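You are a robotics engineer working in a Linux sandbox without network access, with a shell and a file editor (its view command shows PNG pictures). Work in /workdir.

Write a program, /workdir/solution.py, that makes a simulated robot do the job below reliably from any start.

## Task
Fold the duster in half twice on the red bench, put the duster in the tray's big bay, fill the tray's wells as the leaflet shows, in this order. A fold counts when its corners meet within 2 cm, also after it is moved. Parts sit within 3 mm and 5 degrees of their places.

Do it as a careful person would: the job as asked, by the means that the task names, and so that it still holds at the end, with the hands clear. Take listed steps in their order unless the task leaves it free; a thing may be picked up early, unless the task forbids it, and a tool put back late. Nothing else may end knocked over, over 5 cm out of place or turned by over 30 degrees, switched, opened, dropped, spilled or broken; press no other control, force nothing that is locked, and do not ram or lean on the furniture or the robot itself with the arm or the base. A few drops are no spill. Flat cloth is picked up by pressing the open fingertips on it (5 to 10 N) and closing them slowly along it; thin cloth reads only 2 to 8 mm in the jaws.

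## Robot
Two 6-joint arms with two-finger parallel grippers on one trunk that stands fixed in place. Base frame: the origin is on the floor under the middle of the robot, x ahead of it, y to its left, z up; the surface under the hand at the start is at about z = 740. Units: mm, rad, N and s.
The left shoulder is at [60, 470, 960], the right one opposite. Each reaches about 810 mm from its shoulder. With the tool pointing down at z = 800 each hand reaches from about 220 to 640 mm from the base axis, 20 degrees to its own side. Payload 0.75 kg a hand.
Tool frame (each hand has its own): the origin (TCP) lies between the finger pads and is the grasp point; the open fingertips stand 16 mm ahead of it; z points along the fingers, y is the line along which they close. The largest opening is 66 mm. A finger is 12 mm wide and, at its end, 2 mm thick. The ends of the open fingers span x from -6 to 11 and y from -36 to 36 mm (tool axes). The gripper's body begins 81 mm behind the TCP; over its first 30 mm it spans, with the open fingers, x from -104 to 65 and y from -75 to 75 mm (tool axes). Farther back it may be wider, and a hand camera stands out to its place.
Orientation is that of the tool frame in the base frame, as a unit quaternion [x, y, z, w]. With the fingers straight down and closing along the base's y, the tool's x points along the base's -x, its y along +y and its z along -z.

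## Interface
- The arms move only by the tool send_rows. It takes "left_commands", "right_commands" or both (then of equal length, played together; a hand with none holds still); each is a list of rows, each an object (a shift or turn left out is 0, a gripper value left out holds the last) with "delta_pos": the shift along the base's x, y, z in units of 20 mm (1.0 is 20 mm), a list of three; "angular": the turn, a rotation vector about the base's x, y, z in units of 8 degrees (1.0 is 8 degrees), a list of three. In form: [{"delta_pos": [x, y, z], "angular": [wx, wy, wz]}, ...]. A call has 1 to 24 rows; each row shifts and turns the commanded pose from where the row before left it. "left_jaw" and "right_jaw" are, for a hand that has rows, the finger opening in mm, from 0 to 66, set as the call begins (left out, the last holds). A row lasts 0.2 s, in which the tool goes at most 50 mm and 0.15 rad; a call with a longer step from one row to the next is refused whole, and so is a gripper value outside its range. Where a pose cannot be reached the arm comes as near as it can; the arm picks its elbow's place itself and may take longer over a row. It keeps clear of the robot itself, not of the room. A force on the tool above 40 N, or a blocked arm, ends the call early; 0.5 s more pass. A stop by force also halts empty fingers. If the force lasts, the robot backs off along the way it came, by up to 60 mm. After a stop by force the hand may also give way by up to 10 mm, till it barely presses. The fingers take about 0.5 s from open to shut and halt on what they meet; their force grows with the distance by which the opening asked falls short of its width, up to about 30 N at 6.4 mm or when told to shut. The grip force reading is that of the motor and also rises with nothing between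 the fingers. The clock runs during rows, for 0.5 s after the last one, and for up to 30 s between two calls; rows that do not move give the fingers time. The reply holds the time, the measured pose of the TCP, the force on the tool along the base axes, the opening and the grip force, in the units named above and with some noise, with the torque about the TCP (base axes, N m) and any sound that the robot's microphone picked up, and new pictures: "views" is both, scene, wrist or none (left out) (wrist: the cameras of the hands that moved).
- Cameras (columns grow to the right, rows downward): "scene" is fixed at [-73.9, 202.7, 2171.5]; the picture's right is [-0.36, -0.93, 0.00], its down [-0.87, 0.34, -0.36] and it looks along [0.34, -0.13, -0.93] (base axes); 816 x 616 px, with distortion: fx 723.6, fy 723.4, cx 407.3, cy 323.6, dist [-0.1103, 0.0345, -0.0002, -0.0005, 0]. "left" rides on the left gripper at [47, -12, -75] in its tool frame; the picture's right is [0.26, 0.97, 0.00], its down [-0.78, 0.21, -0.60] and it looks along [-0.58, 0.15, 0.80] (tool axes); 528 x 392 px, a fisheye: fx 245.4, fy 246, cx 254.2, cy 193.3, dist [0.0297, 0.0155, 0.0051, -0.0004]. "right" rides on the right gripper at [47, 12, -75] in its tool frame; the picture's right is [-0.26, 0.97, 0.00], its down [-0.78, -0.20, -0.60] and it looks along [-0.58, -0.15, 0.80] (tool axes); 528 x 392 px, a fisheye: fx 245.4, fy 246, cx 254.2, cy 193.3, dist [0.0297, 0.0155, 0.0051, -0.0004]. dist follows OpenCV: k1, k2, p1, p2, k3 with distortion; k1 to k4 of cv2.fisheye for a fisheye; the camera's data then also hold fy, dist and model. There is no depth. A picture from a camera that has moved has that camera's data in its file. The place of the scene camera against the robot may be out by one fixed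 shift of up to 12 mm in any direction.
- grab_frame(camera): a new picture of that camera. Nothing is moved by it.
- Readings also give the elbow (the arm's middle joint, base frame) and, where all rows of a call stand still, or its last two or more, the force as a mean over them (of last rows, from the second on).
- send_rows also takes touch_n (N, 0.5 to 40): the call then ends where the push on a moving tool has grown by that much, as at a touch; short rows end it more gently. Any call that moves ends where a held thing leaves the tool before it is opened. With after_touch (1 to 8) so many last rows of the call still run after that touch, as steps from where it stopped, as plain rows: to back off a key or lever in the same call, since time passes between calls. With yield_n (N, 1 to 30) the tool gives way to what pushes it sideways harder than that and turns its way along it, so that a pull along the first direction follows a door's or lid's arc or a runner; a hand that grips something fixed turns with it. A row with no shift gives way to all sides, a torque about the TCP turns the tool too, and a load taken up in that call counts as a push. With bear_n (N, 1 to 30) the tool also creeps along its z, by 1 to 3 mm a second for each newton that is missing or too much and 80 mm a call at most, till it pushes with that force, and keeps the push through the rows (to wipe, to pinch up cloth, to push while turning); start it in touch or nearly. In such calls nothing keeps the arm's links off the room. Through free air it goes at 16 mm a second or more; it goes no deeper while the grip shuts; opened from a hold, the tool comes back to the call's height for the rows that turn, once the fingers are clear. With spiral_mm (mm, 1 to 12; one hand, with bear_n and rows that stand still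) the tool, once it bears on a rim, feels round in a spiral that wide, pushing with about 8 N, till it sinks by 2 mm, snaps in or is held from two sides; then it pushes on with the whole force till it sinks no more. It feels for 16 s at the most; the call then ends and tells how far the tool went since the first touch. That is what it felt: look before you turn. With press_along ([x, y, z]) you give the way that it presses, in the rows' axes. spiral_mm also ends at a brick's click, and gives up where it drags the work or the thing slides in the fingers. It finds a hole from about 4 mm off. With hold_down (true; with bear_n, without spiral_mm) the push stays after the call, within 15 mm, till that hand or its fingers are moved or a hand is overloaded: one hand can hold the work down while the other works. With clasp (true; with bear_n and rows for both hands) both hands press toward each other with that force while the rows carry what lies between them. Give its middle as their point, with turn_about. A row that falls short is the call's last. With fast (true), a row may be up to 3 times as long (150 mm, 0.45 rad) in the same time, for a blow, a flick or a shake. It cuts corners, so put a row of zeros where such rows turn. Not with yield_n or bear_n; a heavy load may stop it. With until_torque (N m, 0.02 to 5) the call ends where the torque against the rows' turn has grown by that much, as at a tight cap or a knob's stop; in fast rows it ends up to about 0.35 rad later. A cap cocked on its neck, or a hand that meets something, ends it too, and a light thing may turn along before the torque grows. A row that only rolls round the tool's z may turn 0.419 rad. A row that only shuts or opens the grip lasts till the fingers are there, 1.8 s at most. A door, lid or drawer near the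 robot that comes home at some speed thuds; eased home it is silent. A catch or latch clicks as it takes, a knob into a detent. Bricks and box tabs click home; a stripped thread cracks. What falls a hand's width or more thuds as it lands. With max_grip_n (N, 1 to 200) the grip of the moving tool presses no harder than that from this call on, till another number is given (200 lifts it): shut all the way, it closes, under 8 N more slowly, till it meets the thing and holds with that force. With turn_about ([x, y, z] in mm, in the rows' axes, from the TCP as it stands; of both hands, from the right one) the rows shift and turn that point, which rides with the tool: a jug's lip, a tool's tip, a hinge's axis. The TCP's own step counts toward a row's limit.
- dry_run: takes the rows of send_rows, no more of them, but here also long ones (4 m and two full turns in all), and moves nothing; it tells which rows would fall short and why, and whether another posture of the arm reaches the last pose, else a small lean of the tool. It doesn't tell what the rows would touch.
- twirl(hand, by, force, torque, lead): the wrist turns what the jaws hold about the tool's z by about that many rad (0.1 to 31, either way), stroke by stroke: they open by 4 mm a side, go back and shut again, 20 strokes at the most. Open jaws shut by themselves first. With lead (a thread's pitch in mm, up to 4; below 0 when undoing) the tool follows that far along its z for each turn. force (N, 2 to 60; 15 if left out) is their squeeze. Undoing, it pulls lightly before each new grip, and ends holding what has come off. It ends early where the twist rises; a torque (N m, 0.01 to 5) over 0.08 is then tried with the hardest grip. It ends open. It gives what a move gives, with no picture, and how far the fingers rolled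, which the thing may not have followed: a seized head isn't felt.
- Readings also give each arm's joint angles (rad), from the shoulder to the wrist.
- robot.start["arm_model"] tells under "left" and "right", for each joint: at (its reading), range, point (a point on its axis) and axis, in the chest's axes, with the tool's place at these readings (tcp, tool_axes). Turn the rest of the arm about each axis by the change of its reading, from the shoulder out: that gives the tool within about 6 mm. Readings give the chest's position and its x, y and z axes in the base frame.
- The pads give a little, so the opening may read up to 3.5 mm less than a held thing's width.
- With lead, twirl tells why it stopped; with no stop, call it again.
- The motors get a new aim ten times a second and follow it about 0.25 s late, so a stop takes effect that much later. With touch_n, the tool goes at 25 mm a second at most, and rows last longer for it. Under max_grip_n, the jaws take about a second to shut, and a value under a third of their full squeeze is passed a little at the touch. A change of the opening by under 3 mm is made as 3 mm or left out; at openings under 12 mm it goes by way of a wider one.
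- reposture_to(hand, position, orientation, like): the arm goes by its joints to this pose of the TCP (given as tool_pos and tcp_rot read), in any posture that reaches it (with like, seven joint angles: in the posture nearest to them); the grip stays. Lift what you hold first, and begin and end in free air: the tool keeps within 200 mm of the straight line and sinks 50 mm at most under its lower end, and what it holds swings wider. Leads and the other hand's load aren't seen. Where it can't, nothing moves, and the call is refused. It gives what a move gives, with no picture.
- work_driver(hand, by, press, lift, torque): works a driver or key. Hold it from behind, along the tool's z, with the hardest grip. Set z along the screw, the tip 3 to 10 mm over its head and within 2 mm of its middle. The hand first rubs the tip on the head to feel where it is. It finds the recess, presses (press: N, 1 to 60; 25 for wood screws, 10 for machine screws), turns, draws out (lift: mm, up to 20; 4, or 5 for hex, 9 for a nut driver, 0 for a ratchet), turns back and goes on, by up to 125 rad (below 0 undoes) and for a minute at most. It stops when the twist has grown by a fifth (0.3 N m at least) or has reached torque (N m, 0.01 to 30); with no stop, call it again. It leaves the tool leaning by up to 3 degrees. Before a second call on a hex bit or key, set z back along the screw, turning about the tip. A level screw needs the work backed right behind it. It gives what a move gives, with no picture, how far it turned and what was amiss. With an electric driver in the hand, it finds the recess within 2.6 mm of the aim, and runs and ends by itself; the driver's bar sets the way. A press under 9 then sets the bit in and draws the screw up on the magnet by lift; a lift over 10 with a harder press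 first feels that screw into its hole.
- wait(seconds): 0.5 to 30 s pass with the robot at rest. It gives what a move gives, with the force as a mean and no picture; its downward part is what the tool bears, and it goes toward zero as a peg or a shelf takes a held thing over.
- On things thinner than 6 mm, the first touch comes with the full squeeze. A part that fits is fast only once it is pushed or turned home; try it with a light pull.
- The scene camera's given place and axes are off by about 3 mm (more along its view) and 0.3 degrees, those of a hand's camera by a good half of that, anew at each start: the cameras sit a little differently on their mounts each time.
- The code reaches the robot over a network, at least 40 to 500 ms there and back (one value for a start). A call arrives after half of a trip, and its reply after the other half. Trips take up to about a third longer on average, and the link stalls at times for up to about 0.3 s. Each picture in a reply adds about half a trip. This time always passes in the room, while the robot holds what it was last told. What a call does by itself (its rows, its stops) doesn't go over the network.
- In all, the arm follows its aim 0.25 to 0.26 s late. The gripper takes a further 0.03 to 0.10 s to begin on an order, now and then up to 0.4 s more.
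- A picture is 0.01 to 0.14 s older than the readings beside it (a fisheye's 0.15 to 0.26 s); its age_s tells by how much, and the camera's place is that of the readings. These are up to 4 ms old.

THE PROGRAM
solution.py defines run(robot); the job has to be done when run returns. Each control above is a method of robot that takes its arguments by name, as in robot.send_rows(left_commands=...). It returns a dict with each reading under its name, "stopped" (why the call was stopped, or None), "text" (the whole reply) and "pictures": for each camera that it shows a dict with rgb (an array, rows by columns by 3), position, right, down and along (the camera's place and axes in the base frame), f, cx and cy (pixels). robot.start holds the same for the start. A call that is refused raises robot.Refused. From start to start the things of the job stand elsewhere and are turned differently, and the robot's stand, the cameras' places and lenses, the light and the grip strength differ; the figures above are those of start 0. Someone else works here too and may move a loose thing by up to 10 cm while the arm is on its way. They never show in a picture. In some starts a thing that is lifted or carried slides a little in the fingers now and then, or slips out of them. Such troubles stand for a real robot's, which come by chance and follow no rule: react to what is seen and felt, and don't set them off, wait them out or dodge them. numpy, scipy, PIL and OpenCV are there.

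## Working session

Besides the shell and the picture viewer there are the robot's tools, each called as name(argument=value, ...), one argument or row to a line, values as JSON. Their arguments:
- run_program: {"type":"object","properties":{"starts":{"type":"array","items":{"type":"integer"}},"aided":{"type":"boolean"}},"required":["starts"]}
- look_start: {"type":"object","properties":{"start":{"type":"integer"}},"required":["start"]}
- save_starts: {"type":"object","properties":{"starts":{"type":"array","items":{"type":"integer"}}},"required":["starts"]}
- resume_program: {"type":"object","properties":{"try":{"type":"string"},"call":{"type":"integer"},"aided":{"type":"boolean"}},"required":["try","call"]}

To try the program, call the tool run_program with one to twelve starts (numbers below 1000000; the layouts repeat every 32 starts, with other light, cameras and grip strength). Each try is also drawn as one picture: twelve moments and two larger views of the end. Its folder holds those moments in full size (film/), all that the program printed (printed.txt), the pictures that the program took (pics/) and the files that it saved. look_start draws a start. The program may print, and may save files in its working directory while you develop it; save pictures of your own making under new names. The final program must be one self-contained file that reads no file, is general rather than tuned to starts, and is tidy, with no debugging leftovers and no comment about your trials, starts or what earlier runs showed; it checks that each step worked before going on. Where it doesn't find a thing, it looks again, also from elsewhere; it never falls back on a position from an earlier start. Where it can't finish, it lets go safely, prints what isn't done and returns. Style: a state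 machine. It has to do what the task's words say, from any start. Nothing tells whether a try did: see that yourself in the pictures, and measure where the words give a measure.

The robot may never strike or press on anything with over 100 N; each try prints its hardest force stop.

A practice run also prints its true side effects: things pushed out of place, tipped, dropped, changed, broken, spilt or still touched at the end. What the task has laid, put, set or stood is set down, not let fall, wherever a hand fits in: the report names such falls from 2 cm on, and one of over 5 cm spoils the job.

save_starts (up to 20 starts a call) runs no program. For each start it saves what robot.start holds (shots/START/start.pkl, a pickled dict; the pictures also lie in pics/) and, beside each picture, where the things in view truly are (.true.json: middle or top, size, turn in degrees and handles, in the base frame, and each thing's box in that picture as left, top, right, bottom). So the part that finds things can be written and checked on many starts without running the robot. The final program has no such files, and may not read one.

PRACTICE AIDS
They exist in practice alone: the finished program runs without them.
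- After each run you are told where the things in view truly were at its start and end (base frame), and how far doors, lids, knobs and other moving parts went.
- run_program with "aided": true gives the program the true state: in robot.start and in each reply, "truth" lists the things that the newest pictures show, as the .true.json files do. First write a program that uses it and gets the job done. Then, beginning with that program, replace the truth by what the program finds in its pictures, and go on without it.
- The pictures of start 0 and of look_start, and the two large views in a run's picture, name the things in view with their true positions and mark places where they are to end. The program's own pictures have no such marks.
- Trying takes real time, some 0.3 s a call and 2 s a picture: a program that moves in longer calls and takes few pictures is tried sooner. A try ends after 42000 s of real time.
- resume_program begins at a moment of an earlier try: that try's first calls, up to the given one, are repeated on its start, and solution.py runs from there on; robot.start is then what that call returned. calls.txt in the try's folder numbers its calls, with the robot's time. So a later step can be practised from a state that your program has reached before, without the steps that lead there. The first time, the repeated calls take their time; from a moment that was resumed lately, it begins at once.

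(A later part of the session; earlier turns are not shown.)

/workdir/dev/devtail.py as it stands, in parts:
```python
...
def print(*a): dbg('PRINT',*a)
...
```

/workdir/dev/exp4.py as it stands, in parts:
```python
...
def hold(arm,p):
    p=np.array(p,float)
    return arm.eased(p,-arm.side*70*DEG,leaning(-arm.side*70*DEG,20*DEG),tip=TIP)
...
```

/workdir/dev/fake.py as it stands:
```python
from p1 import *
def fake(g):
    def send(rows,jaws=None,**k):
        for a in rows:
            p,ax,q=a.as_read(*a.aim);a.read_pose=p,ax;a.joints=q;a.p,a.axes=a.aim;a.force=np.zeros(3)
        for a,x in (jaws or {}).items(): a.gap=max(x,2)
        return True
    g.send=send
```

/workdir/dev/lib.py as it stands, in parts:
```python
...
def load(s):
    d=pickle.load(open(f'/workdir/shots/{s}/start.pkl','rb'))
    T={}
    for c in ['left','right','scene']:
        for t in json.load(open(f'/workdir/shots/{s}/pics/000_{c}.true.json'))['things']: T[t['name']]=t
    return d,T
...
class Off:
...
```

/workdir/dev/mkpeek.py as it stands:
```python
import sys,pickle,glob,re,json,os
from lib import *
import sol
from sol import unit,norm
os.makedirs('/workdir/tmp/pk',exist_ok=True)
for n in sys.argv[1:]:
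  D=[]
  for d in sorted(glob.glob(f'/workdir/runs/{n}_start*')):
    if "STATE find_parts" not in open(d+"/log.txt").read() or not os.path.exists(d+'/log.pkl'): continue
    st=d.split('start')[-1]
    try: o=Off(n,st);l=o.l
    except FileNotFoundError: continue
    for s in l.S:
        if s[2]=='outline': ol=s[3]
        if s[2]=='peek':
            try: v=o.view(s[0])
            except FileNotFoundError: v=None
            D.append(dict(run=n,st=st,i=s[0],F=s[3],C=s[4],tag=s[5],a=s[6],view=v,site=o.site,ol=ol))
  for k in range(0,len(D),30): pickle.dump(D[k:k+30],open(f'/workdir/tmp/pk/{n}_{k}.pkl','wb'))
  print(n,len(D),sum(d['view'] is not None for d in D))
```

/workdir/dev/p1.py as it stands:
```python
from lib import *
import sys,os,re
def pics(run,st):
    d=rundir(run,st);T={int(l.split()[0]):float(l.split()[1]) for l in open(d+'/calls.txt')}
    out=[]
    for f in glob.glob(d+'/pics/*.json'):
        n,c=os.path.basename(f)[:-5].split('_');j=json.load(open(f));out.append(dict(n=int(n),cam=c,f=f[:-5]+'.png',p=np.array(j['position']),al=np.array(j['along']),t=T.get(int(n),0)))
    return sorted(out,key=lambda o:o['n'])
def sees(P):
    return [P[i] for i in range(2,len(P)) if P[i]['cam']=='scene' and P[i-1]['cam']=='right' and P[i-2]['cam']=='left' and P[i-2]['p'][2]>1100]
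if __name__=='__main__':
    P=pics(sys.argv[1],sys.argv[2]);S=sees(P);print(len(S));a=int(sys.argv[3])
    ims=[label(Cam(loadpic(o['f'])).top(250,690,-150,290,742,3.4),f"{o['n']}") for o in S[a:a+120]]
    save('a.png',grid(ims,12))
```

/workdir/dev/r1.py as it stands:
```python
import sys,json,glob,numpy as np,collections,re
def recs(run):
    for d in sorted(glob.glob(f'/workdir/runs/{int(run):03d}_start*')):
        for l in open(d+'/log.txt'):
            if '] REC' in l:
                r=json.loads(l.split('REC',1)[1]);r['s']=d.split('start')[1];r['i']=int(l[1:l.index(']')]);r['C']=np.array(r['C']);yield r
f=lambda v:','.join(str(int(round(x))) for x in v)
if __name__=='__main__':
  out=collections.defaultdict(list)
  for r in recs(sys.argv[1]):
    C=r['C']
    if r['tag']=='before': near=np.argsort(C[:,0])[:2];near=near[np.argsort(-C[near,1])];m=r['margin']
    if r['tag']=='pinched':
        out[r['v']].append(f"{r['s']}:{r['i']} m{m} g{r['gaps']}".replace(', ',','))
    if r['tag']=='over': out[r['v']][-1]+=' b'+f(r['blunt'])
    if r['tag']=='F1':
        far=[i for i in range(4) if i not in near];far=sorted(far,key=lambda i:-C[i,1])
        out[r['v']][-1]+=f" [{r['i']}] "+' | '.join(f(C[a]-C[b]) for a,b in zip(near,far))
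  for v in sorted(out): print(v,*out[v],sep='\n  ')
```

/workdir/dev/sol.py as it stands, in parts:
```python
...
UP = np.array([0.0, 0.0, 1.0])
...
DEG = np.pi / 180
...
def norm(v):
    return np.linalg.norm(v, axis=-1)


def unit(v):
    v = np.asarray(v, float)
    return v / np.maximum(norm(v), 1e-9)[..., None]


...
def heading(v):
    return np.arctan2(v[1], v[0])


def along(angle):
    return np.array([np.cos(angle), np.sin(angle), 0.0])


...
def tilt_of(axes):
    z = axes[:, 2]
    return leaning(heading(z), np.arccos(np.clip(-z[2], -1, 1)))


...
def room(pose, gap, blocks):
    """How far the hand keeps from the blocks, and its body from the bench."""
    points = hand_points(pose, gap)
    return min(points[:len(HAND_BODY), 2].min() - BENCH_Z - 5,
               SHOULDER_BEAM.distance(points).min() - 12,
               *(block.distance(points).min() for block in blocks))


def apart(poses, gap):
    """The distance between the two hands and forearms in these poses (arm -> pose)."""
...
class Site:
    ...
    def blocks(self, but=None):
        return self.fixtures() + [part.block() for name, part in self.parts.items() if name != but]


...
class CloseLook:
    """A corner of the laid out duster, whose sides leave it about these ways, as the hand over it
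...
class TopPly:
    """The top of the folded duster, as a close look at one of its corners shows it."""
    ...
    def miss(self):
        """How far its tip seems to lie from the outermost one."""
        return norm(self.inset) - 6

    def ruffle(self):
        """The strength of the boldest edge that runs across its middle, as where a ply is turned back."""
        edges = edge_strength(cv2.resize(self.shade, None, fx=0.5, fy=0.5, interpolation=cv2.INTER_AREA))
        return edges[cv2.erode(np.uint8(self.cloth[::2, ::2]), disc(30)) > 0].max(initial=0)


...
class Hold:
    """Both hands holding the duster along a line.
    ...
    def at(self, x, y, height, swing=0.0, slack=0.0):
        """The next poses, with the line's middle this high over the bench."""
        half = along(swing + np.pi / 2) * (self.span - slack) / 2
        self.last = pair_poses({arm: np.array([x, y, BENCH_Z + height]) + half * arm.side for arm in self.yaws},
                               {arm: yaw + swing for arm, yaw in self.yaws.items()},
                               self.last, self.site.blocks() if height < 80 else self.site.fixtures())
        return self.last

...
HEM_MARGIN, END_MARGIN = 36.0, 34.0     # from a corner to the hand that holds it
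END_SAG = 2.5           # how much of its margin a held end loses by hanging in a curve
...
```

```bash
cd /workdir; rm -rf runs/063_*/pics; rm -f runs/059_*/pics*.pkl; du -sh .; cd dev; cat > r38.py <<'P'
from r1 import *
from numpy.linalg import norm
out=collections.defaultdict(list)
for n in sys.argv[1:]:
  for r in recs(n):
    C=r['C'];t=r['tag'];id=f"{r['s']}:{r['i']}"
    if t=='roll': roll=r['v']
    if t=='E0': e0=r
    if t=='E1':
        near=np.argsort(C[:,0])[:2];near=near[np.argsort(-C[near,1])]
        for k in(0,1):
            if e0['b'][k]>=3.5: out['E'].append(f"{r['s']}:{e0['i']} {'LR'[k]} {'fc'[roll]} b {e0['b'][k]:.0f}->{r['b'][k]:.0f} z {e0['C'][near[k],2]-741:.0f}->{C[near[k],2]-741:.0f} d {f((C-e0['C'])[near[k],:2])}")
    if t=='before':
        near=np.argsort(C[:,0])[:2];near=near[np.argsort(-C[near,1])]
        far=sorted([i for i in range(4) if i not in near],key=lambda i:-C[i,1]);o=[far[0],near[0],near[1],far[1]]
    if t in('S0','S1'):
        S=C[o];s=f"L {f(S[1]-S[0])} R {f(S[2]-S[3])} m {f(r['miss'])} b {f(r['b'])}"
        if t=='S0': out['S'].append(id+' '+s+' o '+f(r['o']));S0=S
        else: out['S'][-1]+=f' -> '+s
    if t=='strip': out['S'][-1]+=' OK'
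    if t in 'XYZ':
        X=C[o];s=f"z{f(X[:,2]-741)} sp{norm(X[:,None]-X,axis=-1).max():.0f}"+(f" m{f(r['ms'])}" if 'ms' in r else '')
        if t=='X': out['X'].append(id+' '+s+' box %.0f'%r['box'][1])
        elif t=='Y': out['X'][-1]+=f" |{'PQ'[r['k']]}{r['g']} "+s
        else: out['X'][-1]+=' > '+s
for k,v in out.items(): print(k,*v,sep='\n ')
P
python3 r38.py 63; grep -h PRINT ../runs/063_*/log.txt | sed 's/^[^ ]* //' | cut -c1-80| sort | uniq -c | sort -rn
```

```text
4.7G	.
S
 226:184 L 4,0,2 R -11,9,9 m 3,11 b 1,8 o 1,6 -> L 5,0,3 R -16,6,5 m 3,7 b 1,0 OK
 226:473 L 3,-9,15 R -12,3,6 m 12,13 b 1,6 o -2,-8 -> L 4,-6,14 R 2,2,-2 m 8,8 b 1,5 OK
 227:268 L 13,0,-4 R -5,4,0 m 10,4 b 2,2 o -3,7 OK
 228:571 L 15,5,-6 R -15,18,22 m 22,16 b 6,1 o -16,-2 -> L 14,9,-2 R -16,17,15 m 11,16 b 7,10
 229:199 L 2,4,0 R -1,9,1 m 4,12 b 2,3 o 4,0 -> L 2,4,0 R -5,10,0 m 4,9 b 2,4 OK
 229:731 L -5,-16,15 R -5,-3,4 m 22,2 b 4,2 o 3,6 -> L -7,-4,15 R -5,-3,3 m 9,3 b 6,2 OK
 230:306 L 4,-2,9 R -11,4,0 m 7,4 b -1,4 o -1,11
 230:361 L 5,-3,0 R -3,8,0 m 6,7 b 3,3 o 2,2 OK
 230:543 L 10,1,6 R 8,-1,1 m 16,2 b -1,2 o -1,4 -> L 1,0,4 R 8,-2,0 m 0,1 b 0,1 OK
 231:243 L -7,-4,6 R 3,8,1 m 4,8 b 2,1 o 6,4 OK
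 231:439 L 8,0,4 R -10,4,-8 m 8,21 b -1,8 o 5,-11 -> L 6,-4,3 R -10,4,-4 m 10,23 b 0,8
 231:585 L -7,-1,3 R 9,8,24 m 5,24 b 5,-2 o 6,-16 -> L -6,-1,4 R 4,-22,7 m 6,2 b 5,5 OK
 232:327 L 10,5,3 R -9,8,8 m 15,12 b 1,6 o -10,2 -> L 4,5,0 R -12,7,5 m 4,9 b 2,5 OK
 232:739 L 11,-14,16 R -15,8,-5 m 19,13 b 2,4 o -10,5 -> L 5,-6,14 R -16,7,-2 m 4,8 b 1,5 OK
 232:845 L -4,-2,7 R 2,12,11 m 9,14 b 8,3 o -4,-5 -> L -1,-2,6 R -4,8,10 m 8,8 b 6,5 OK
 233:241 L -3,-5,4 R 2,9,-1 m 11,12 b 0,-1 o -4,-6 -> L -8,-5,3 R -3,5,-1 m 4,2 b 2,2 OK
 233:491 L -4,-8,0 R 6,11,-3 m 8,17 b 1,4 o -3,-7 -> L -4,-8,0 R 6,13,-4 m 9,9 b 1,4 OK
 234:206 L -7,-8,0 R -1,4,0 m 10,2 b 2,2 o 0,4 OK
 234:381 L 3,-2,9 R -15,18,-11 m 6,19 b -1,10 o 5,-6 -> L 3,-2,9 R -20,22,-7 m 5,19 b -1,11
 234:540 L 3,-6,4 R -13,9,1 m 12,7 b 1,3 o 2,2 -> L -8,-2,8 R -12,9,1 m 2,8 b 3,3 OK
 235:273 L 8,0,0 R -5,4,-11 m 12,9 b 4,5 o -3,4 -> L 6,3,0 R -4,5,-10 m 4,9 b 5,6 OK
 235:573 L 3,6,10 R 19,5,11 m 14,25 b 3,2 o -10,17
 235:628 L 8,-1,3 R -8,5,2 m 18,9 b 2,1 o -10,5 -> L 7,4,1 R -8,5,2 m 4,10 b 4,1 OK
 236:238 L 4,2,6 R -7,2,0 m 2,4 b 2,1 o 0,10 OK
 236:574 L 10,-2,4 R -4,4,6 m 18,8 b 6,3 o -7,-2 -> L 11,-2,4 R -4,4,6 m 20,8 b 3,3
 236:647 L -1,-1,0 R 9,9,6 m 24,26 b 8,2 o -18,-19 -> L -4,-2,-1 R 3,2,2 m 5,4 b 4,2 OK
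 237:209 L 0,1,6 R -9,4,1 m 2,3 b 3,1 o 2,9 OK
 237:397 L -7,-1,0 R -6,3,-1 m 3,6 b 1,3 o 5,3 OK
 237:645 L -4,3,5 R 2,2,3 m 4,4 b 2,0 o 7,5 OK
X
 226:265 z1,2,11,13 sp21 m22,26,26,25 box 164 |Q[5.4] z2,3,6,16 sp34 > z3,4,6,13 sp23 m11,27 |P[2.0] z3,5,2,19 sp35 > z3,4,1,15 sp19 m20,29
 226:548 z0,6,5,9 sp12 m7,9,15 box 164 |Q[2.9] z0,4,5,5 sp13 > z0,5,4,8 sp15 m4,5 |P[5.6] z0,4,4,8 sp14 > z0,4,3,7 sp14 m4,9
 227:326 z1,1,9,14 sp17 m12,15,15,13 box 163 |P[7.5] z1,1,2,6 sp12 > z1,1,1,8 sp13 m10,14 |Q[5.7] z1,1,2,5 sp11 > z1,1,4,7 sp12 m10,15
 229:272 z0,0,4,6 sp12 m5,7,10,12 box 167 |Q[3.1] z0,0,2,16 sp22 > z0,0,2,10 sp19 m9,16 |P[1.7] z0,0,2,20 sp25 > z0,0,2,8 sp19 m10,13
 229:800 z0,6,6,10 sp15 m14,19,18,21 box 164 |P[8.2] z0,3,4,6 sp13 > z0,3,4,5 sp10 m7,10 |Q[5.1] z0,3,5,9 sp16 > z0,3,5,10 sp16 m10,16
 230:417 z0,0,7,9 sp10 m5,6,7,19 box 163 |Q[5.2] z0,0,5,8 sp11 > z0,0,5,10 sp14 m4,7 |P[2.1] z0,0,2,7 sp12 > z0,0,2,7 sp12 m4,5
 230:608 z0,4,10,16 sp19 m19,24,22 box 161 |Q[6.3] z0,3,8,6 sp24 > z0,4,7,7 sp15 m15,17 |P[7.0] z0,3,8,16 sp21 > z0,3,7,11 sp17 m25,28
 231:293 z0,1,13,13 sp14 m10,17 box 163 |P[5.5] z1,2,19,26 sp28 > z0,1,8,12 sp12 m8 |Q[1.9] z0,1,2,20 sp21 > z0,1,2,17 sp21 m11
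 231:656 z2,6,5,13 sp17 m15,19,15,17 box 162 |P[7.4] z1,3,2,6 sp11 > z2,4,3,4 sp11 m10,10 |Q[1.9] z1,4,5,11 sp14 > z2,4,5,12 sp15 m10,13
 232:403 z0,0,8,18 sp23 m17,20,21,22 box 164 |Q[1.5] z0,0,6,16 sp25 > z0,0,6,16 sp22 m17,22 |P[2.3] z0,0,5,12 sp18 > z0,0,5,11 sp18 m12,18
 232:923 z7,10,4,7 sp20 m23,24,26,30 box 164 |Q[2.3] z6,10,3,10 sp34 > z7,11,2,10 sp34 m23,25 |P[8.6] z6,10,2,12 sp34 > z6,10,2,10 sp33 m21,23
 233:313 z0,0,12,14 sp18 m11,19,18,18 box 164 |P[2.2] z0,0,9,6 sp28 > z0,0,7,5 sp23 m9,9 |Q[6.2] z0,0,9,13 sp24 > z0,0,7,10 sp25 m7,8
 233:564 z0,0,12,14 sp28 m18,25,24,15 box 172 |Q[2.2] z0,0,5,21 sp32 > z0,0,0,14 sp29 m15,19 |P[1.7] z0,0,0,10 sp24 > z0,0,0,9 sp28 m5,6
 234:260 z0,0,10,8 sp18 m15,22 box 164 |Q[1.9] z0,1,4,14 sp27 > z0,0,5,10 sp21 m12 |P[2.8] z0,0,5,16 sp28 > z0,0,5,11 sp23 m18
 234:621 z0,4,7,16 sp20 m14,19 box 169 |Q[5.3] z0,8,8,21 sp26 > z0,6,9,14 sp18 m7 |P[7.4] z0,4,16,6 sp26 > z0,4,12,8 sp23 m6
 235:339 z0,0,5,4 sp11 m9,10,6 box 162 |P[5.9] z0,0,4,6 sp11 > z0,0,4,4 sp13 m9,13 |Q[2.1] z0,0,1,4 sp9 > z0,0,0,2 sp11 m6,8
 236:292 z0,2,10,12 sp16 m11,16,16,20 box 161 |Q[1.8] z0,2,3,3 sp32 > z0,2,6,3 sp36 m28,31 |P[7.0] z0,2,3,3 sp35 > z0,1,3,3 sp34 m23,27
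 237:263 z0,1,9,14 sp19 m14,17,17,9 box 164 |Q[3.0] z0,0,10,17 sp28 > z0,1,9,14 sp19 m16,20 |P[3.9] z0,0,3,11 sp15 > z0,0,3,9 sp13 m10,15
 237:453 z0,2,11,10 sp18 m13,16,21 box 163 |Q[5.8] z0,1,4,11 sp21 > z0,2,6,12 sp17 m13 |P[4.1] z0,2,6,14 sp23 > z0,1,6,11 sp17 m14
 237:720 z0,1,12,16 sp16 m4,8,10,10 box 161 |Q[7.1] z0,0,7,9 sp11 > z0,0,8,10 sp11 m3,4 |P[6.0] z0,1,7,9 sp10 > z0,0,6,8 sp9 m3,5
E
 226:429 L f b 18->3 z 32->11 d -15,13
 228:471 L f b 14->6 z 14->10 d -4,1
 228:484 L c b 6->13 z 10->9 d 7,-2
 228:497 L c b 14->7 z 9->10 d -6,6
 228:510 L c b 7->7 z 10->9 d 0,-2
 229:515 L f b 15->3 z 5->6 d -6,5
 229:515 R f b 4->4 z 11->9 d 2,0
 229:528 R c b 4->1 z 9->4 d -3,-5
 229:635 R f b 5->3 z 15->10 d -2,-5
 229:652 R f b 4->4 z 10->10 d 2,1
 229:665 R f b 4->3 z 10->9 d 2,0
 230:259 L f b 4->3 z 3->4 d 0,0
 231:482 R f b 9->5 z 6->6 d -6,-8
 231:494 R c b 5->10 z 6->7 d 3,3
 231:506 R c b 9->16 z 7->0 d -2,-2
 231:519 R c b 16->13 z 0->0 d 0,-3
 232:280 L f b 7->4 z 0->0 d -1,2
 232:545 L f b 4->4 z 8->7 d 0,0
 232:559 L c b 4->5 z 7->11 d 2,-7
 232:572 L c b 6->5 z 11->10 d -4,8
 232:585 L c b 5->4 z 10->9 d 1,-1
 232:678 L c b 4->4 z 14->11 d 0,8
 232:691 L c b 4->3 z 11->9 d 2,0
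 235:484 L f b 4->3 z 0->0 d -2,1
 235:529 R f b 6->0 z 13->7 d -10,-3
 235:702 R f b 6->8 z 0->0 d 4,-3
 235:714 R c b 8->18 z 0->5 d -3,-7
 235:726 R c b 19->10 z 5->4 d -2,-4
 235:738 R c b 10->18 z 4->6 d 2,8
 236:439 L f b 5->4 z 9->9 d 0,-1
 236:451 L c b 4->6 z 9->11 d -2,-7
 236:464 L c b 6->4 z 11->9 d -4,12
 236:476 L c b 4->4 z 9->9 d 0,-2
 237:601 R f b 19->3 z 18->10 d -12,-12
     12 PRINT Not done: the duster is not folded and in the big bay; the beeswax tin is 
      5 PRINT fold_once: the duster's trailing hem did not lie flat
      4 PRINT shake_out: the duster trails no corner
      3 PRINT shake_out: the left hand can't get hold of the duster's corner
      3 PRINT fold_once: the duster's edge is not where it should be
      2 PRINT shake_out: the right hand does not hold the duster
      2 PRINT fold_again: the left hand does not hold both plies fast
      1 PRINT spread: the right hand does not hold the duster
      1 PRINT spread: the left hand does not hold the duster
      1 PRINT shake_out: the right hand can't get hold of the duster's corner
      1 PRINT shake_out: the duster lies out of reach
      1 PRINT fold_again: the hands have no room to hold the duster there
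```

```bash
cd /workdir/dev; python3 mkpeek.py 063; cat > t29.py <<'P'
import pickle,glob
from lib import *
import sol
from sol import unit,norm
D=[d for f in sorted(glob.glob('/workdir/tmp/pk/063*.pkl'),key=lambda f:int(f.split('_')[-1][:-4])) for d in pickle.load(open(f,'rb'))]
R=[]
for d in D:
    F=d['F'];C=d['C'];W=unit(F[[3,1]]-F[0]);T=sol.TopPly(d['view'],d['site'],F[0],W)
    if d['a']==0: R.append(dict(id=f"{d['st']}:{d['i']}",tag=d['tag'],sp=norm(C[:,None]-C).max(),v={},F=F[0],box=max(cv2.minAreaRect(np.float32(d['ol'][:,:2]))[1]),ruf=T.ruffle()*1000,cam=(d['view'].position-F[0])@W.T))
    R[-1]['v'][d['a']]=(min(T.miss(),99),sol.CloseLook(d['view'],d['site'],F[0],W).blunt)
for r in sorted(R,key=lambda r:(r['tag'],r['sp'])):
    if r['tag']=='X' or r['sp']>20 and r['v'][0][0]<16: print(r['id'],r['tag'],'sp %.1f box %.1f ruf %2.0f'%(r['sp'],r['box'],r['ruf']),*['| %2.0f b%2.0f'%r['v'][a] if a in r['v'] else '|       ' for a in range(4)],r['F'][:2].round(),r['cam'].round())
P
python3 t29.py; cd ..; grep -n -B6 -A3 -i "force\|stopp" runs/063_start236/log.txt runs/063_start233/log.txt | grep -v REC | cut -d/ -f2- | cut -c10-190 | head -50
```

```text
063 142 142
230:411 X sp 10.3 box 162.8 ruf 17 |  5 b 4 |  6 b 4 |  7 b 4 | 19 b-2 [326. 122.] [-31. -20.]
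235:335 X sp 11.2 box 162.0 ruf 12 |  9 b 3 |        | 10 b 4 |  6 b 1 [307. 132.] [-35. -20.]
226:544 X sp 12.1 box 163.5 ruf 12 |  7 b 2 |        |  9 b 0 | 15 b 1 [308. 125.] [-36. -20.]
229:266 X sp 12.1 box 167.4 ruf 14 |  5 b 1 |  7 b 1 | 10 b 1 | 12 b-0 [344. 123.] [-35. -22.]
231:291 X sp 13.6 box 162.9 ruf 10 | 10 b 2 |        |        | 17 b-1 [299. 106.] [-39. -21.]
229:794 X sp 15.2 box 164.4 ruf 13 | 14 b 3 | 19 b 5 | 18 b 5 | 21 b 1 [334. 128.] [-34. -22.]
236:286 X sp 16.1 box 161.2 ruf 16 | 11 b-0 | 16 b 0 | 16 b 0 | 20 b-0 [333.  70.] [-36. -18.]
237:714 X sp 16.3 box 161.0 ruf  9 |  4 b 0 |  8 b 1 | 10 b 0 | 10 b-1 [323.  92.] [-36. -18.]
231:650 X sp 16.7 box 161.7 ruf 11 | 15 b 8 | 19 b 7 | 15 b 6 | 17 b 1 [328. 122.] [-38. -22.]
227:320 X sp 17.1 box 162.6 ruf 14 | 12 b 6 | 15 b 7 | 15 b 5 | 13 b-0 [319. 118.] [-37. -21.]
234:258 X sp 18.0 box 163.5 ruf 16 | 15 b 1 |        |        | 22 b 1 [303. 128.] [-34. -18.]
237:449 X sp 18.3 box 163.0 ruf 12 | 13 b 1 | 16 b 0 |        | 21 b 1 [308. 100.] [-36. -18.]
233:307 X sp 18.5 box 164.4 ruf  9 | 11 b 1 | 19 b 2 | 18 b 1 | 18 b-2 [363.  79.] [-31. -19.]
230:604 X sp 18.6 box 161.3 ruf 15 | 19 b 4 |        | 24 b 0 | 22 b-1 [310. 127.] [-31. -18.]
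237:257 X sp 19.1 box 163.6 ruf 13 | 14 b 3 | 17 b 2 | 17 b 2 |  9 b 0 [323.  98.] [-35. -17.]
232:917 X sp 20.4 box 164.1 ruf 11 | 23 b 5 | 24 b 8 | 26 b 8 | 30 b 2 [332. 118.] [-32. -22.]
234:619 X sp 20.4 box 169.3 ruf 13 | 14 b 5 |        |        | 19 b 5 [297.  90.] [-35. -20.]
226:259 X sp 21.5 box 163.7 ruf 12 | 22 b 2 | 26 b 3 | 26 b 3 | 25 b-0 [345. 129.] [-37. -18.]
232:397 X sp 23.0 box 163.9 ruf 15 | 17 b 5 | 20 b 4 | 21 b 3 | 22 b-1 [324.  81.] [-34. -21.]
233:558 X sp 28.4 box 171.7 ruf 15 | 18 b11 | 25 b14 | 24 b11 | 15 b 3 [357. 114.] [-35. -20.]
234:278 Z sp 20.6 box 163.5 ruf 13 | 12 b 0 |        |        |        [303. 128.] [-37. -18.]
231:327 Z sp 21.2 box 162.9 ruf 12 | 11 b 2 |        |        |        [299. 106.] [-38. -21.]
234:657 Z sp 23.2 box 169.3 ruf 38 |  6 b 3 |        |        |        [297.  90.] [-36. -19.]
226:282 Z sp 23.2 box 163.7 ruf 11 | 11 b 3 |        | 27 b 3 |        [345. 129.] [-39. -16.]
233:331 Z sp 23.3 box 164.4 ruf 15 |  9 b 6 |        |  9 b 6 |        [363.  79.] [-34. -18.]
233:351 Z sp 24.9 box 164.4 ruf 14 |  7 b 4 |        |  8 b 6 |        [363.  79.] [-34. -20.]
233:600 Z sp 27.7 box 171.7 ruf 13 |  5 b-3 |        |  6 b-4 |        [357. 114.] [-33. -20.]
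233:581 Z sp 29.1 box 171.7 ruf 13 | 15 b 8 |        | 19 b 9 |        [357. 114.] [-36. -18.]
236/log.txt-91-[150]    pinched [2.2] [array([490.5, -79.7, 760.3])]
236/log.txt-92-[156]    TRUTH  [[453, 39, 741], [460, -16, 750], [572, -60, 786], [520, -64, 770]] 0.16 [56. 55.] 
236/log.txt-93-[156] nearest corner [449.6  38.3 742. ] 85.51
236/log.txt-94-[158]    close look left [-0.5  0.2  0. ] 82
236/log.txt-95-[160]    press [('l', 17, np.float64(0.0), np.float64(746.5))]
236/log.txt-96-[161]    pressed [('l', -26, 42, array([ 0.3, -1.7,  5.4]), array([-11.,  12.,  17.]), '')]
236/log.txt:97:[162]    >> stopped in row 1 (left hand): the force on the tool passed its limit at 49 N (the readings are from after the stop); the commanded pose is now the measure
236/log.txt-98-[163]    pinched [22.8] [array([463.1,  30.6, 756.9])]
236/log.txt-99-[166]    TRUTH  [[461, 41, 743], [469, -17, 746], [576, -61, 793], [526, -67, 773]] 0.16 [59. 54.] 
236/log.txt-100-[166] nearest corner [461.7  39.8 742. ] 93.14

236/log.txt-356-[586] STATE spread None call 586 t 1319
236/log.txt-357-[586] take side [(np.float64(1.6487451249075826), np.float64(-12.819845355730934))] [array([344.8, 243.1, 742. ]), array([360.1, -78.9, 742. ])]
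236/log.txt-358-[589]    edge left [ 0.2 -5.   0. ]
236/log.txt-359-[589]    edge right [-0.1  1.5  0. ]
236/log.txt-360-[591]    press [('l', 12, np.float64(-0.0), np.float64(742.8)), ('r', 9, np.float64(-0.2), np.float64(742.3))]
236/log.txt-361-[593]    pressed [('l', -87, 0, array([-0.5,  0.8,  1.8]), array([-4.,  5., 12.]), ''), ('r', 93, 0, array([ 0.5, -0. ,  1.3]), array([-1., -2.,  9.]), '')]
236/log.txt:362:[595]    >> stopped in row 4 (left hand): the held thing left the tool; the commanded pose is now the measured one
236/log.txt-363-[595]    pinched [0.0, 0.0] [array([345.6, 218.9, 758.1]), array([358.6, -59.6, 754.3])]
236/log.txt-364-[597]    press [('l', 18, np.float64(-0.0), np.float64(742.2)), ('r', 13, np.float64(0.2), np.float64(742.1))]
236/log.txt-365-[599]    pressed [('l', -87, 0, array([-0.2,  0.2,  1.2]), array([-6.,  6., 18.]), ''), ('r', 93, 0, array([-0.7,  0.3,  1.1]), array([-1.,  0., 13.]), '')]

236/log.txt-423-[678]    go [(2.0, array([348.,  -8., 801.]), 11, 43), (2.5, array([450.,  -1., 802.]), 9, 7)]
236/log.txt-424-[679]    near corner [312.   71.1 742. ] [-0.1  3.6  0. ] 4.34
236/log.txt-427-[679] PRINT fold_again: the hands have no room to hold the duster there
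236/log.txt:428:[680]    >> stopped in row 17 (right hand): the force on the tool passed its limit at 42 N (the readings are from after the stop) (hand on the other arm); the comman
236/log.txt-429-[682] STATE read_duster None call 682 t 1541
236/log.txt-430-[682] PRINT Not done: the duster is not folded and in the big bay; the beeswax tin is not in its well; the soap bottle is not in its well; the oil bottle is not in i

233/log.txt-160-[259]    edge left [ 0. -3.  0.]
233/log.txt-161-[259]    edge right [ 0. -5.  0.]
233/log.txt-162-[261]    press [('l', 15, np.float64(1.7), np.float64(747.9)), ('r', 17, np.float64(2.1), np.float64(740.9))]
233/log.txt-163-[262]    press [('l', 14, np.float64(2.5), np.float64(748.3))]
233/log.txt-164-[264]    scoop [('l', -24, 42, array([-0. , -4.3,  6.3]), array([-7., 14., 14.]), ''), ('r', 0, 7, array([-1.9, -1.9, -1.1]), array([-4., -3., 19.]), '')]
233/log.txt:165:[265]    >> stopped in row 2 (right hand): the force on the tool passed its limit at 43 N (the readings are from after the stop); the commanded pose is now the measu
233/log.txt-166-[268]    squeeze [3.6, 7.6]
233/log.txt-167-[270]    squeeze [3.6, 2.2]
233/log.txt-168-[271]    scooped [2.2, 2.2] [array([405.4, -73.2, 749.3]), array([513.2, -76.3, 768.2])]

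233/log.txt-352-[592]    flatten [('l', -4, 2, array([ 0.2, -0.9,  1.8]), array([-6.,  7., 11.]), '')]
233/log.txt-354-[603] STATE shake_out None call 603 t 1058
233/log.txt-355-[603] first grip right [420.9 -37.  742. ] 30
233/log.txt-356-[607]    press [('r', 9, np.float64(0.1), np.float64(741.6))]
233/log.txt-357-[608]    pressed [('r', 33, 0, array([-0. ,  0.5,  0.6]), array([-0., -1.,  9.]), '')]
233/log.txt:358:[610]    >> stopped in row 4 (right hand): the held thing left the tool; the commanded pose is now the measured one
233/log.txt-359-[610]    pinched [0.0] [array([419.7, -37.6, 753.5])]
233/log.txt-360-[612]    press [('r', 11, np.float64(0.3), np.float64(741.5))]
233/log.txt-361-[613]    pressed [('r', 33, 0, array([-0.8, -0.8,  0.5]), array([-5., -5., 11.]), '')]

233/log.txt-382-[650] nearest corner [550.6 -42.4 742. ] 89.41
```

```bash
cd /workdir; sed -n '408,429p' runs/063_start236/log.txt | sed 's/array//g; s/np.float64//g' | cut -c1-260; grep -h "fold_once: the duster's edge" -B8 runs/063_*/log.txt | grep -v REC | sed 's/array//g; s/np.float64//g' | cut -c1-160
```

```text
[653]    flatten [('l', 45, 2, ([-0.6,  2.1, -0.1]), ([-4.,  5., 13.]), ''), ('r', -46, 2, ([0.2, 0.8, 0. ]), ([-4., -5.,  9.]), '')]
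[661]    near corner [313.  221.1 742. ] [  0.7 -11.5   0. ] 3.51
[662]    near corner [317.6 -86.3 742. ] [ 3.5 -1.1  0. ] 2.07
[662] REC {"tag": "S1", "C": [[320.0, -87.0, 741.0], [323.0, -85.0, 743.0], [313.0, 221.0, 743.0], [317.0, 223.0, 744.0]], "miss": [5.0, 4.1], "b": [3.5, 2.1]}
[662] STATE fold_again None call 662 t 1491
[662] REC {"tag": "strip", "C": [[320.0, -87.0, 741.0], [323.0, -85.0, 743.0], [313.0, 221.0, 743.0], [317.0, 223.0, 744.0]], "margin": 34.0}
[666]    edge left [-0.  1.  0.]
[666]    edge right [ 0.1 -3.5  0. ]
[668]    press [('l', 13, (2.4), (746.5)), ('r', 10, (2.4), (741.4))]
[670]    scoop [('l', 0, 35, ([-0.5, -1.3,  4.5]), ([-6., 15., 13.]), ''), ('r', 1, 2, ([-1.4, -1.1, -0.6]), ([-5., -5., 10.]), '')]
[674]    squeeze [4.0, 2.5]
[675]    scooped [2.0, 2.5] [([349.4, -48.7, 751.1]), ([450. , -57.1, 750.3])]
[676]    go [(2.0, ([355., -18., 800.]), 5, 37), (2.5, ([457., -14., 811.]), 2, 15)]
[677]    near corner [312.1  67.4 742. ] [-9.7  7.7  0. ] 4.30
[677] REC {"tag": "over", "C": [[324.0, -28.0, 797.0], [334.0, -20.0, 808.0], [311.0, 63.0, 743.0], [314.0, 65.0, 744.0]], "ends": [312.1, 67.4, 742.0], "blunt": [4.3], "gaps": [2.0, 2.5], "a": 4}
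[678]    go [(2.0, ([348.,  -8., 801.]), 11, 43), (2.5, ([450.,  -1., 802.]), 9, 7)]
[679]    near corner [312.   71.1 742. ] [-0.1  3.6  0. ] 4.34
[679] REC {"tag": "over", "C": [[319.0, -20.0, 795.0], [327.0, -11.0, 806.0], [311.0, 68.0, 743.0], [314.0, 69.0, 744.0]], "ends": [312.0, 71.1, 742.0], "blunt": [4.3], "gaps": [2.0, 2.5], "a": 3}
[679] REC {"tag": "again", "C": [[319.0, -20.0, 795.0], [327.0, -11.0, 806.0], [311.0, 68.0, 743.0], [314.0, 69.0, 744.0]], "ends": [312.0, 71.1, 742.0]}
[679] PRINT fold_again: the hands have no room to hold the duster there
[680]    >> stopped in row 17 (right hand): the force on the tool passed its limit at 42 N (the readings are from after the stop) (hand on the other arm); the commanded pose is now the measured one
[682] STATE read_duster None call 682 t 1541
[560]    frame [[349.0, 220.0], [298.0, -90.0], [605.0, -119.0], [641.0, 192.0]]
[560]    TRUTH  [[289, -86, 745], [344, 217, 745], [634, 181, 746], [595, -122, 747]] 0.93 [] 
[562]    near corner [351.1 215.7 742. ] [ 2.3 -4.7  0. ] 1.76
[563]    near corner [295.8 -85.2 742. ] [-2.4  4.5  0. ] 1.40
[563] STATE fold_once None call 563 t 1208
[566]    edge left [-2.5  0.5  0. ]
[566] PRINT fold_once: the duster's edge is not where it should be
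--
[402]    frame [[393.0, 215.0], [343.0, -98.0], [661.0, -88.0], [672.0, 174.0]]
[402]    TRUTH  [[345, -93, 747], [655, -86, 753], [671, 169, 742], [396, 218, 741]] 0.83 [] 
[402] STATE ready_hem None call 402 t 707
[404]    near corner [394.8 216.6 742. ] [1.4 1.8 0. ] 0.89
[405]    near corner [344.1 -92.9 742. ] [1.3 4.9 0. ] 2.65
[405] STATE fold_once None call 405 t 711
[408]    edge left [-3.5  0.6  0. ]
[408] PRINT fold_once: the duster's edge is not where it should be
--
[419]    frame [[394.0, 215.0], [342.0, -96.0], [661.0, -89.0], [672.0, 174.0]]
[419]    TRUTH  [[345, -93, 747], [655, -86, 753], [671, 169, 742], [396, 218, 741]] 0.83 [] 
[419] STATE ready_hem None call 419 t 738
[421]    near corner [395.1 216.7 742. ] [1.2 1.6 0. ] 1.30
[422]    near corner [344. -93. 742.] [1.8 3.5 0. ] 0.99
[422] STATE fold_once None call 422 t 742
[425]    edge left [-4.4  0.7  0. ]
[425] PRINT fold_once: the duster's edge is not where it should be
```

```bash
cd /workdir/dev; grep -l "fold_once: the duster's edge" ../runs/063_*/log.txt; cat > t30.py <<'P'
from lib import *
import sol
from sol import *
from fake import fake
o=Off('063',236);rig,site=o.rig,o.site;fake(rig)
for span in(96,101,107):
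  for tx,ty in((312,71),(324,66),(324,130),(370,66)):
    s=''
    for a in(-4,0,3,7):
        o.at(678);hold=Hold(rig,site,span);ahead=along(a*DEG);way=np.cross(UP,ahead);tail=np.array([tx,ty,742.])
        spot=tail+ahead*(END_MARGIN-END_SAG+span/2)+way*12
        try:
            P=hold.at(*spot[:2],11,heading(way));s+=' | ap%2.0f r%2.0f t%2.0f'%(apart(P,22),room(P[rig.left],22,site.blocks()),norm(tilt_of(P[rig.left][1]))/DEG)
        except Trouble: s+=' | none'
    print(span,tx,ty,s)
P
python3 t30.py
```

```text
../runs/063_start229/log.txt
../runs/063_start233/log.txt
96 312 71  | ap26 r11 t36 | ap26 r12 t33 | none | none
96 324 66  | ap26 r27 t31 | ap26 r11 t37 | ap26 r17 t36 | ap26 r15 t35
96 324 130  | ap24 r16 t34 | none | none | none
96 370 66  | ap26 r20 t44 | ap26 r16 t46 | ap25 r11 t49 | ap22 r10 t49
101 312 71  | ap26 r11 t36 | ap26 r14 t33 | ap26 r18 t33 | ap22 r 9 t36
101 324 66  | ap26 r11 t37 | ap26 r13 t37 | ap26 r11 t37 | ap26 r12 t36
101 324 130  | ap23 r11 t37 | none | none | none
101 370 66  | ap26 r15 t46 | ap26 r32 t37 | ap25 r11 t48 | ap24 r14 t46
107 312 71  | ap26 r11 t35 | ap26 r13 t35 | ap26 r11 t34 | ap24 r 9 t36
107 324 66  | ap26 r24 t34 | ap26 r15 t35 | ap25 r11 t37 | ap26 r11 t37
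107 324 130  | none | none | none | none
107 370 66  | ap26 r19 t44 | ap26 r11 t48 | ap25 r15 t45 | ap24 r10 t48
```

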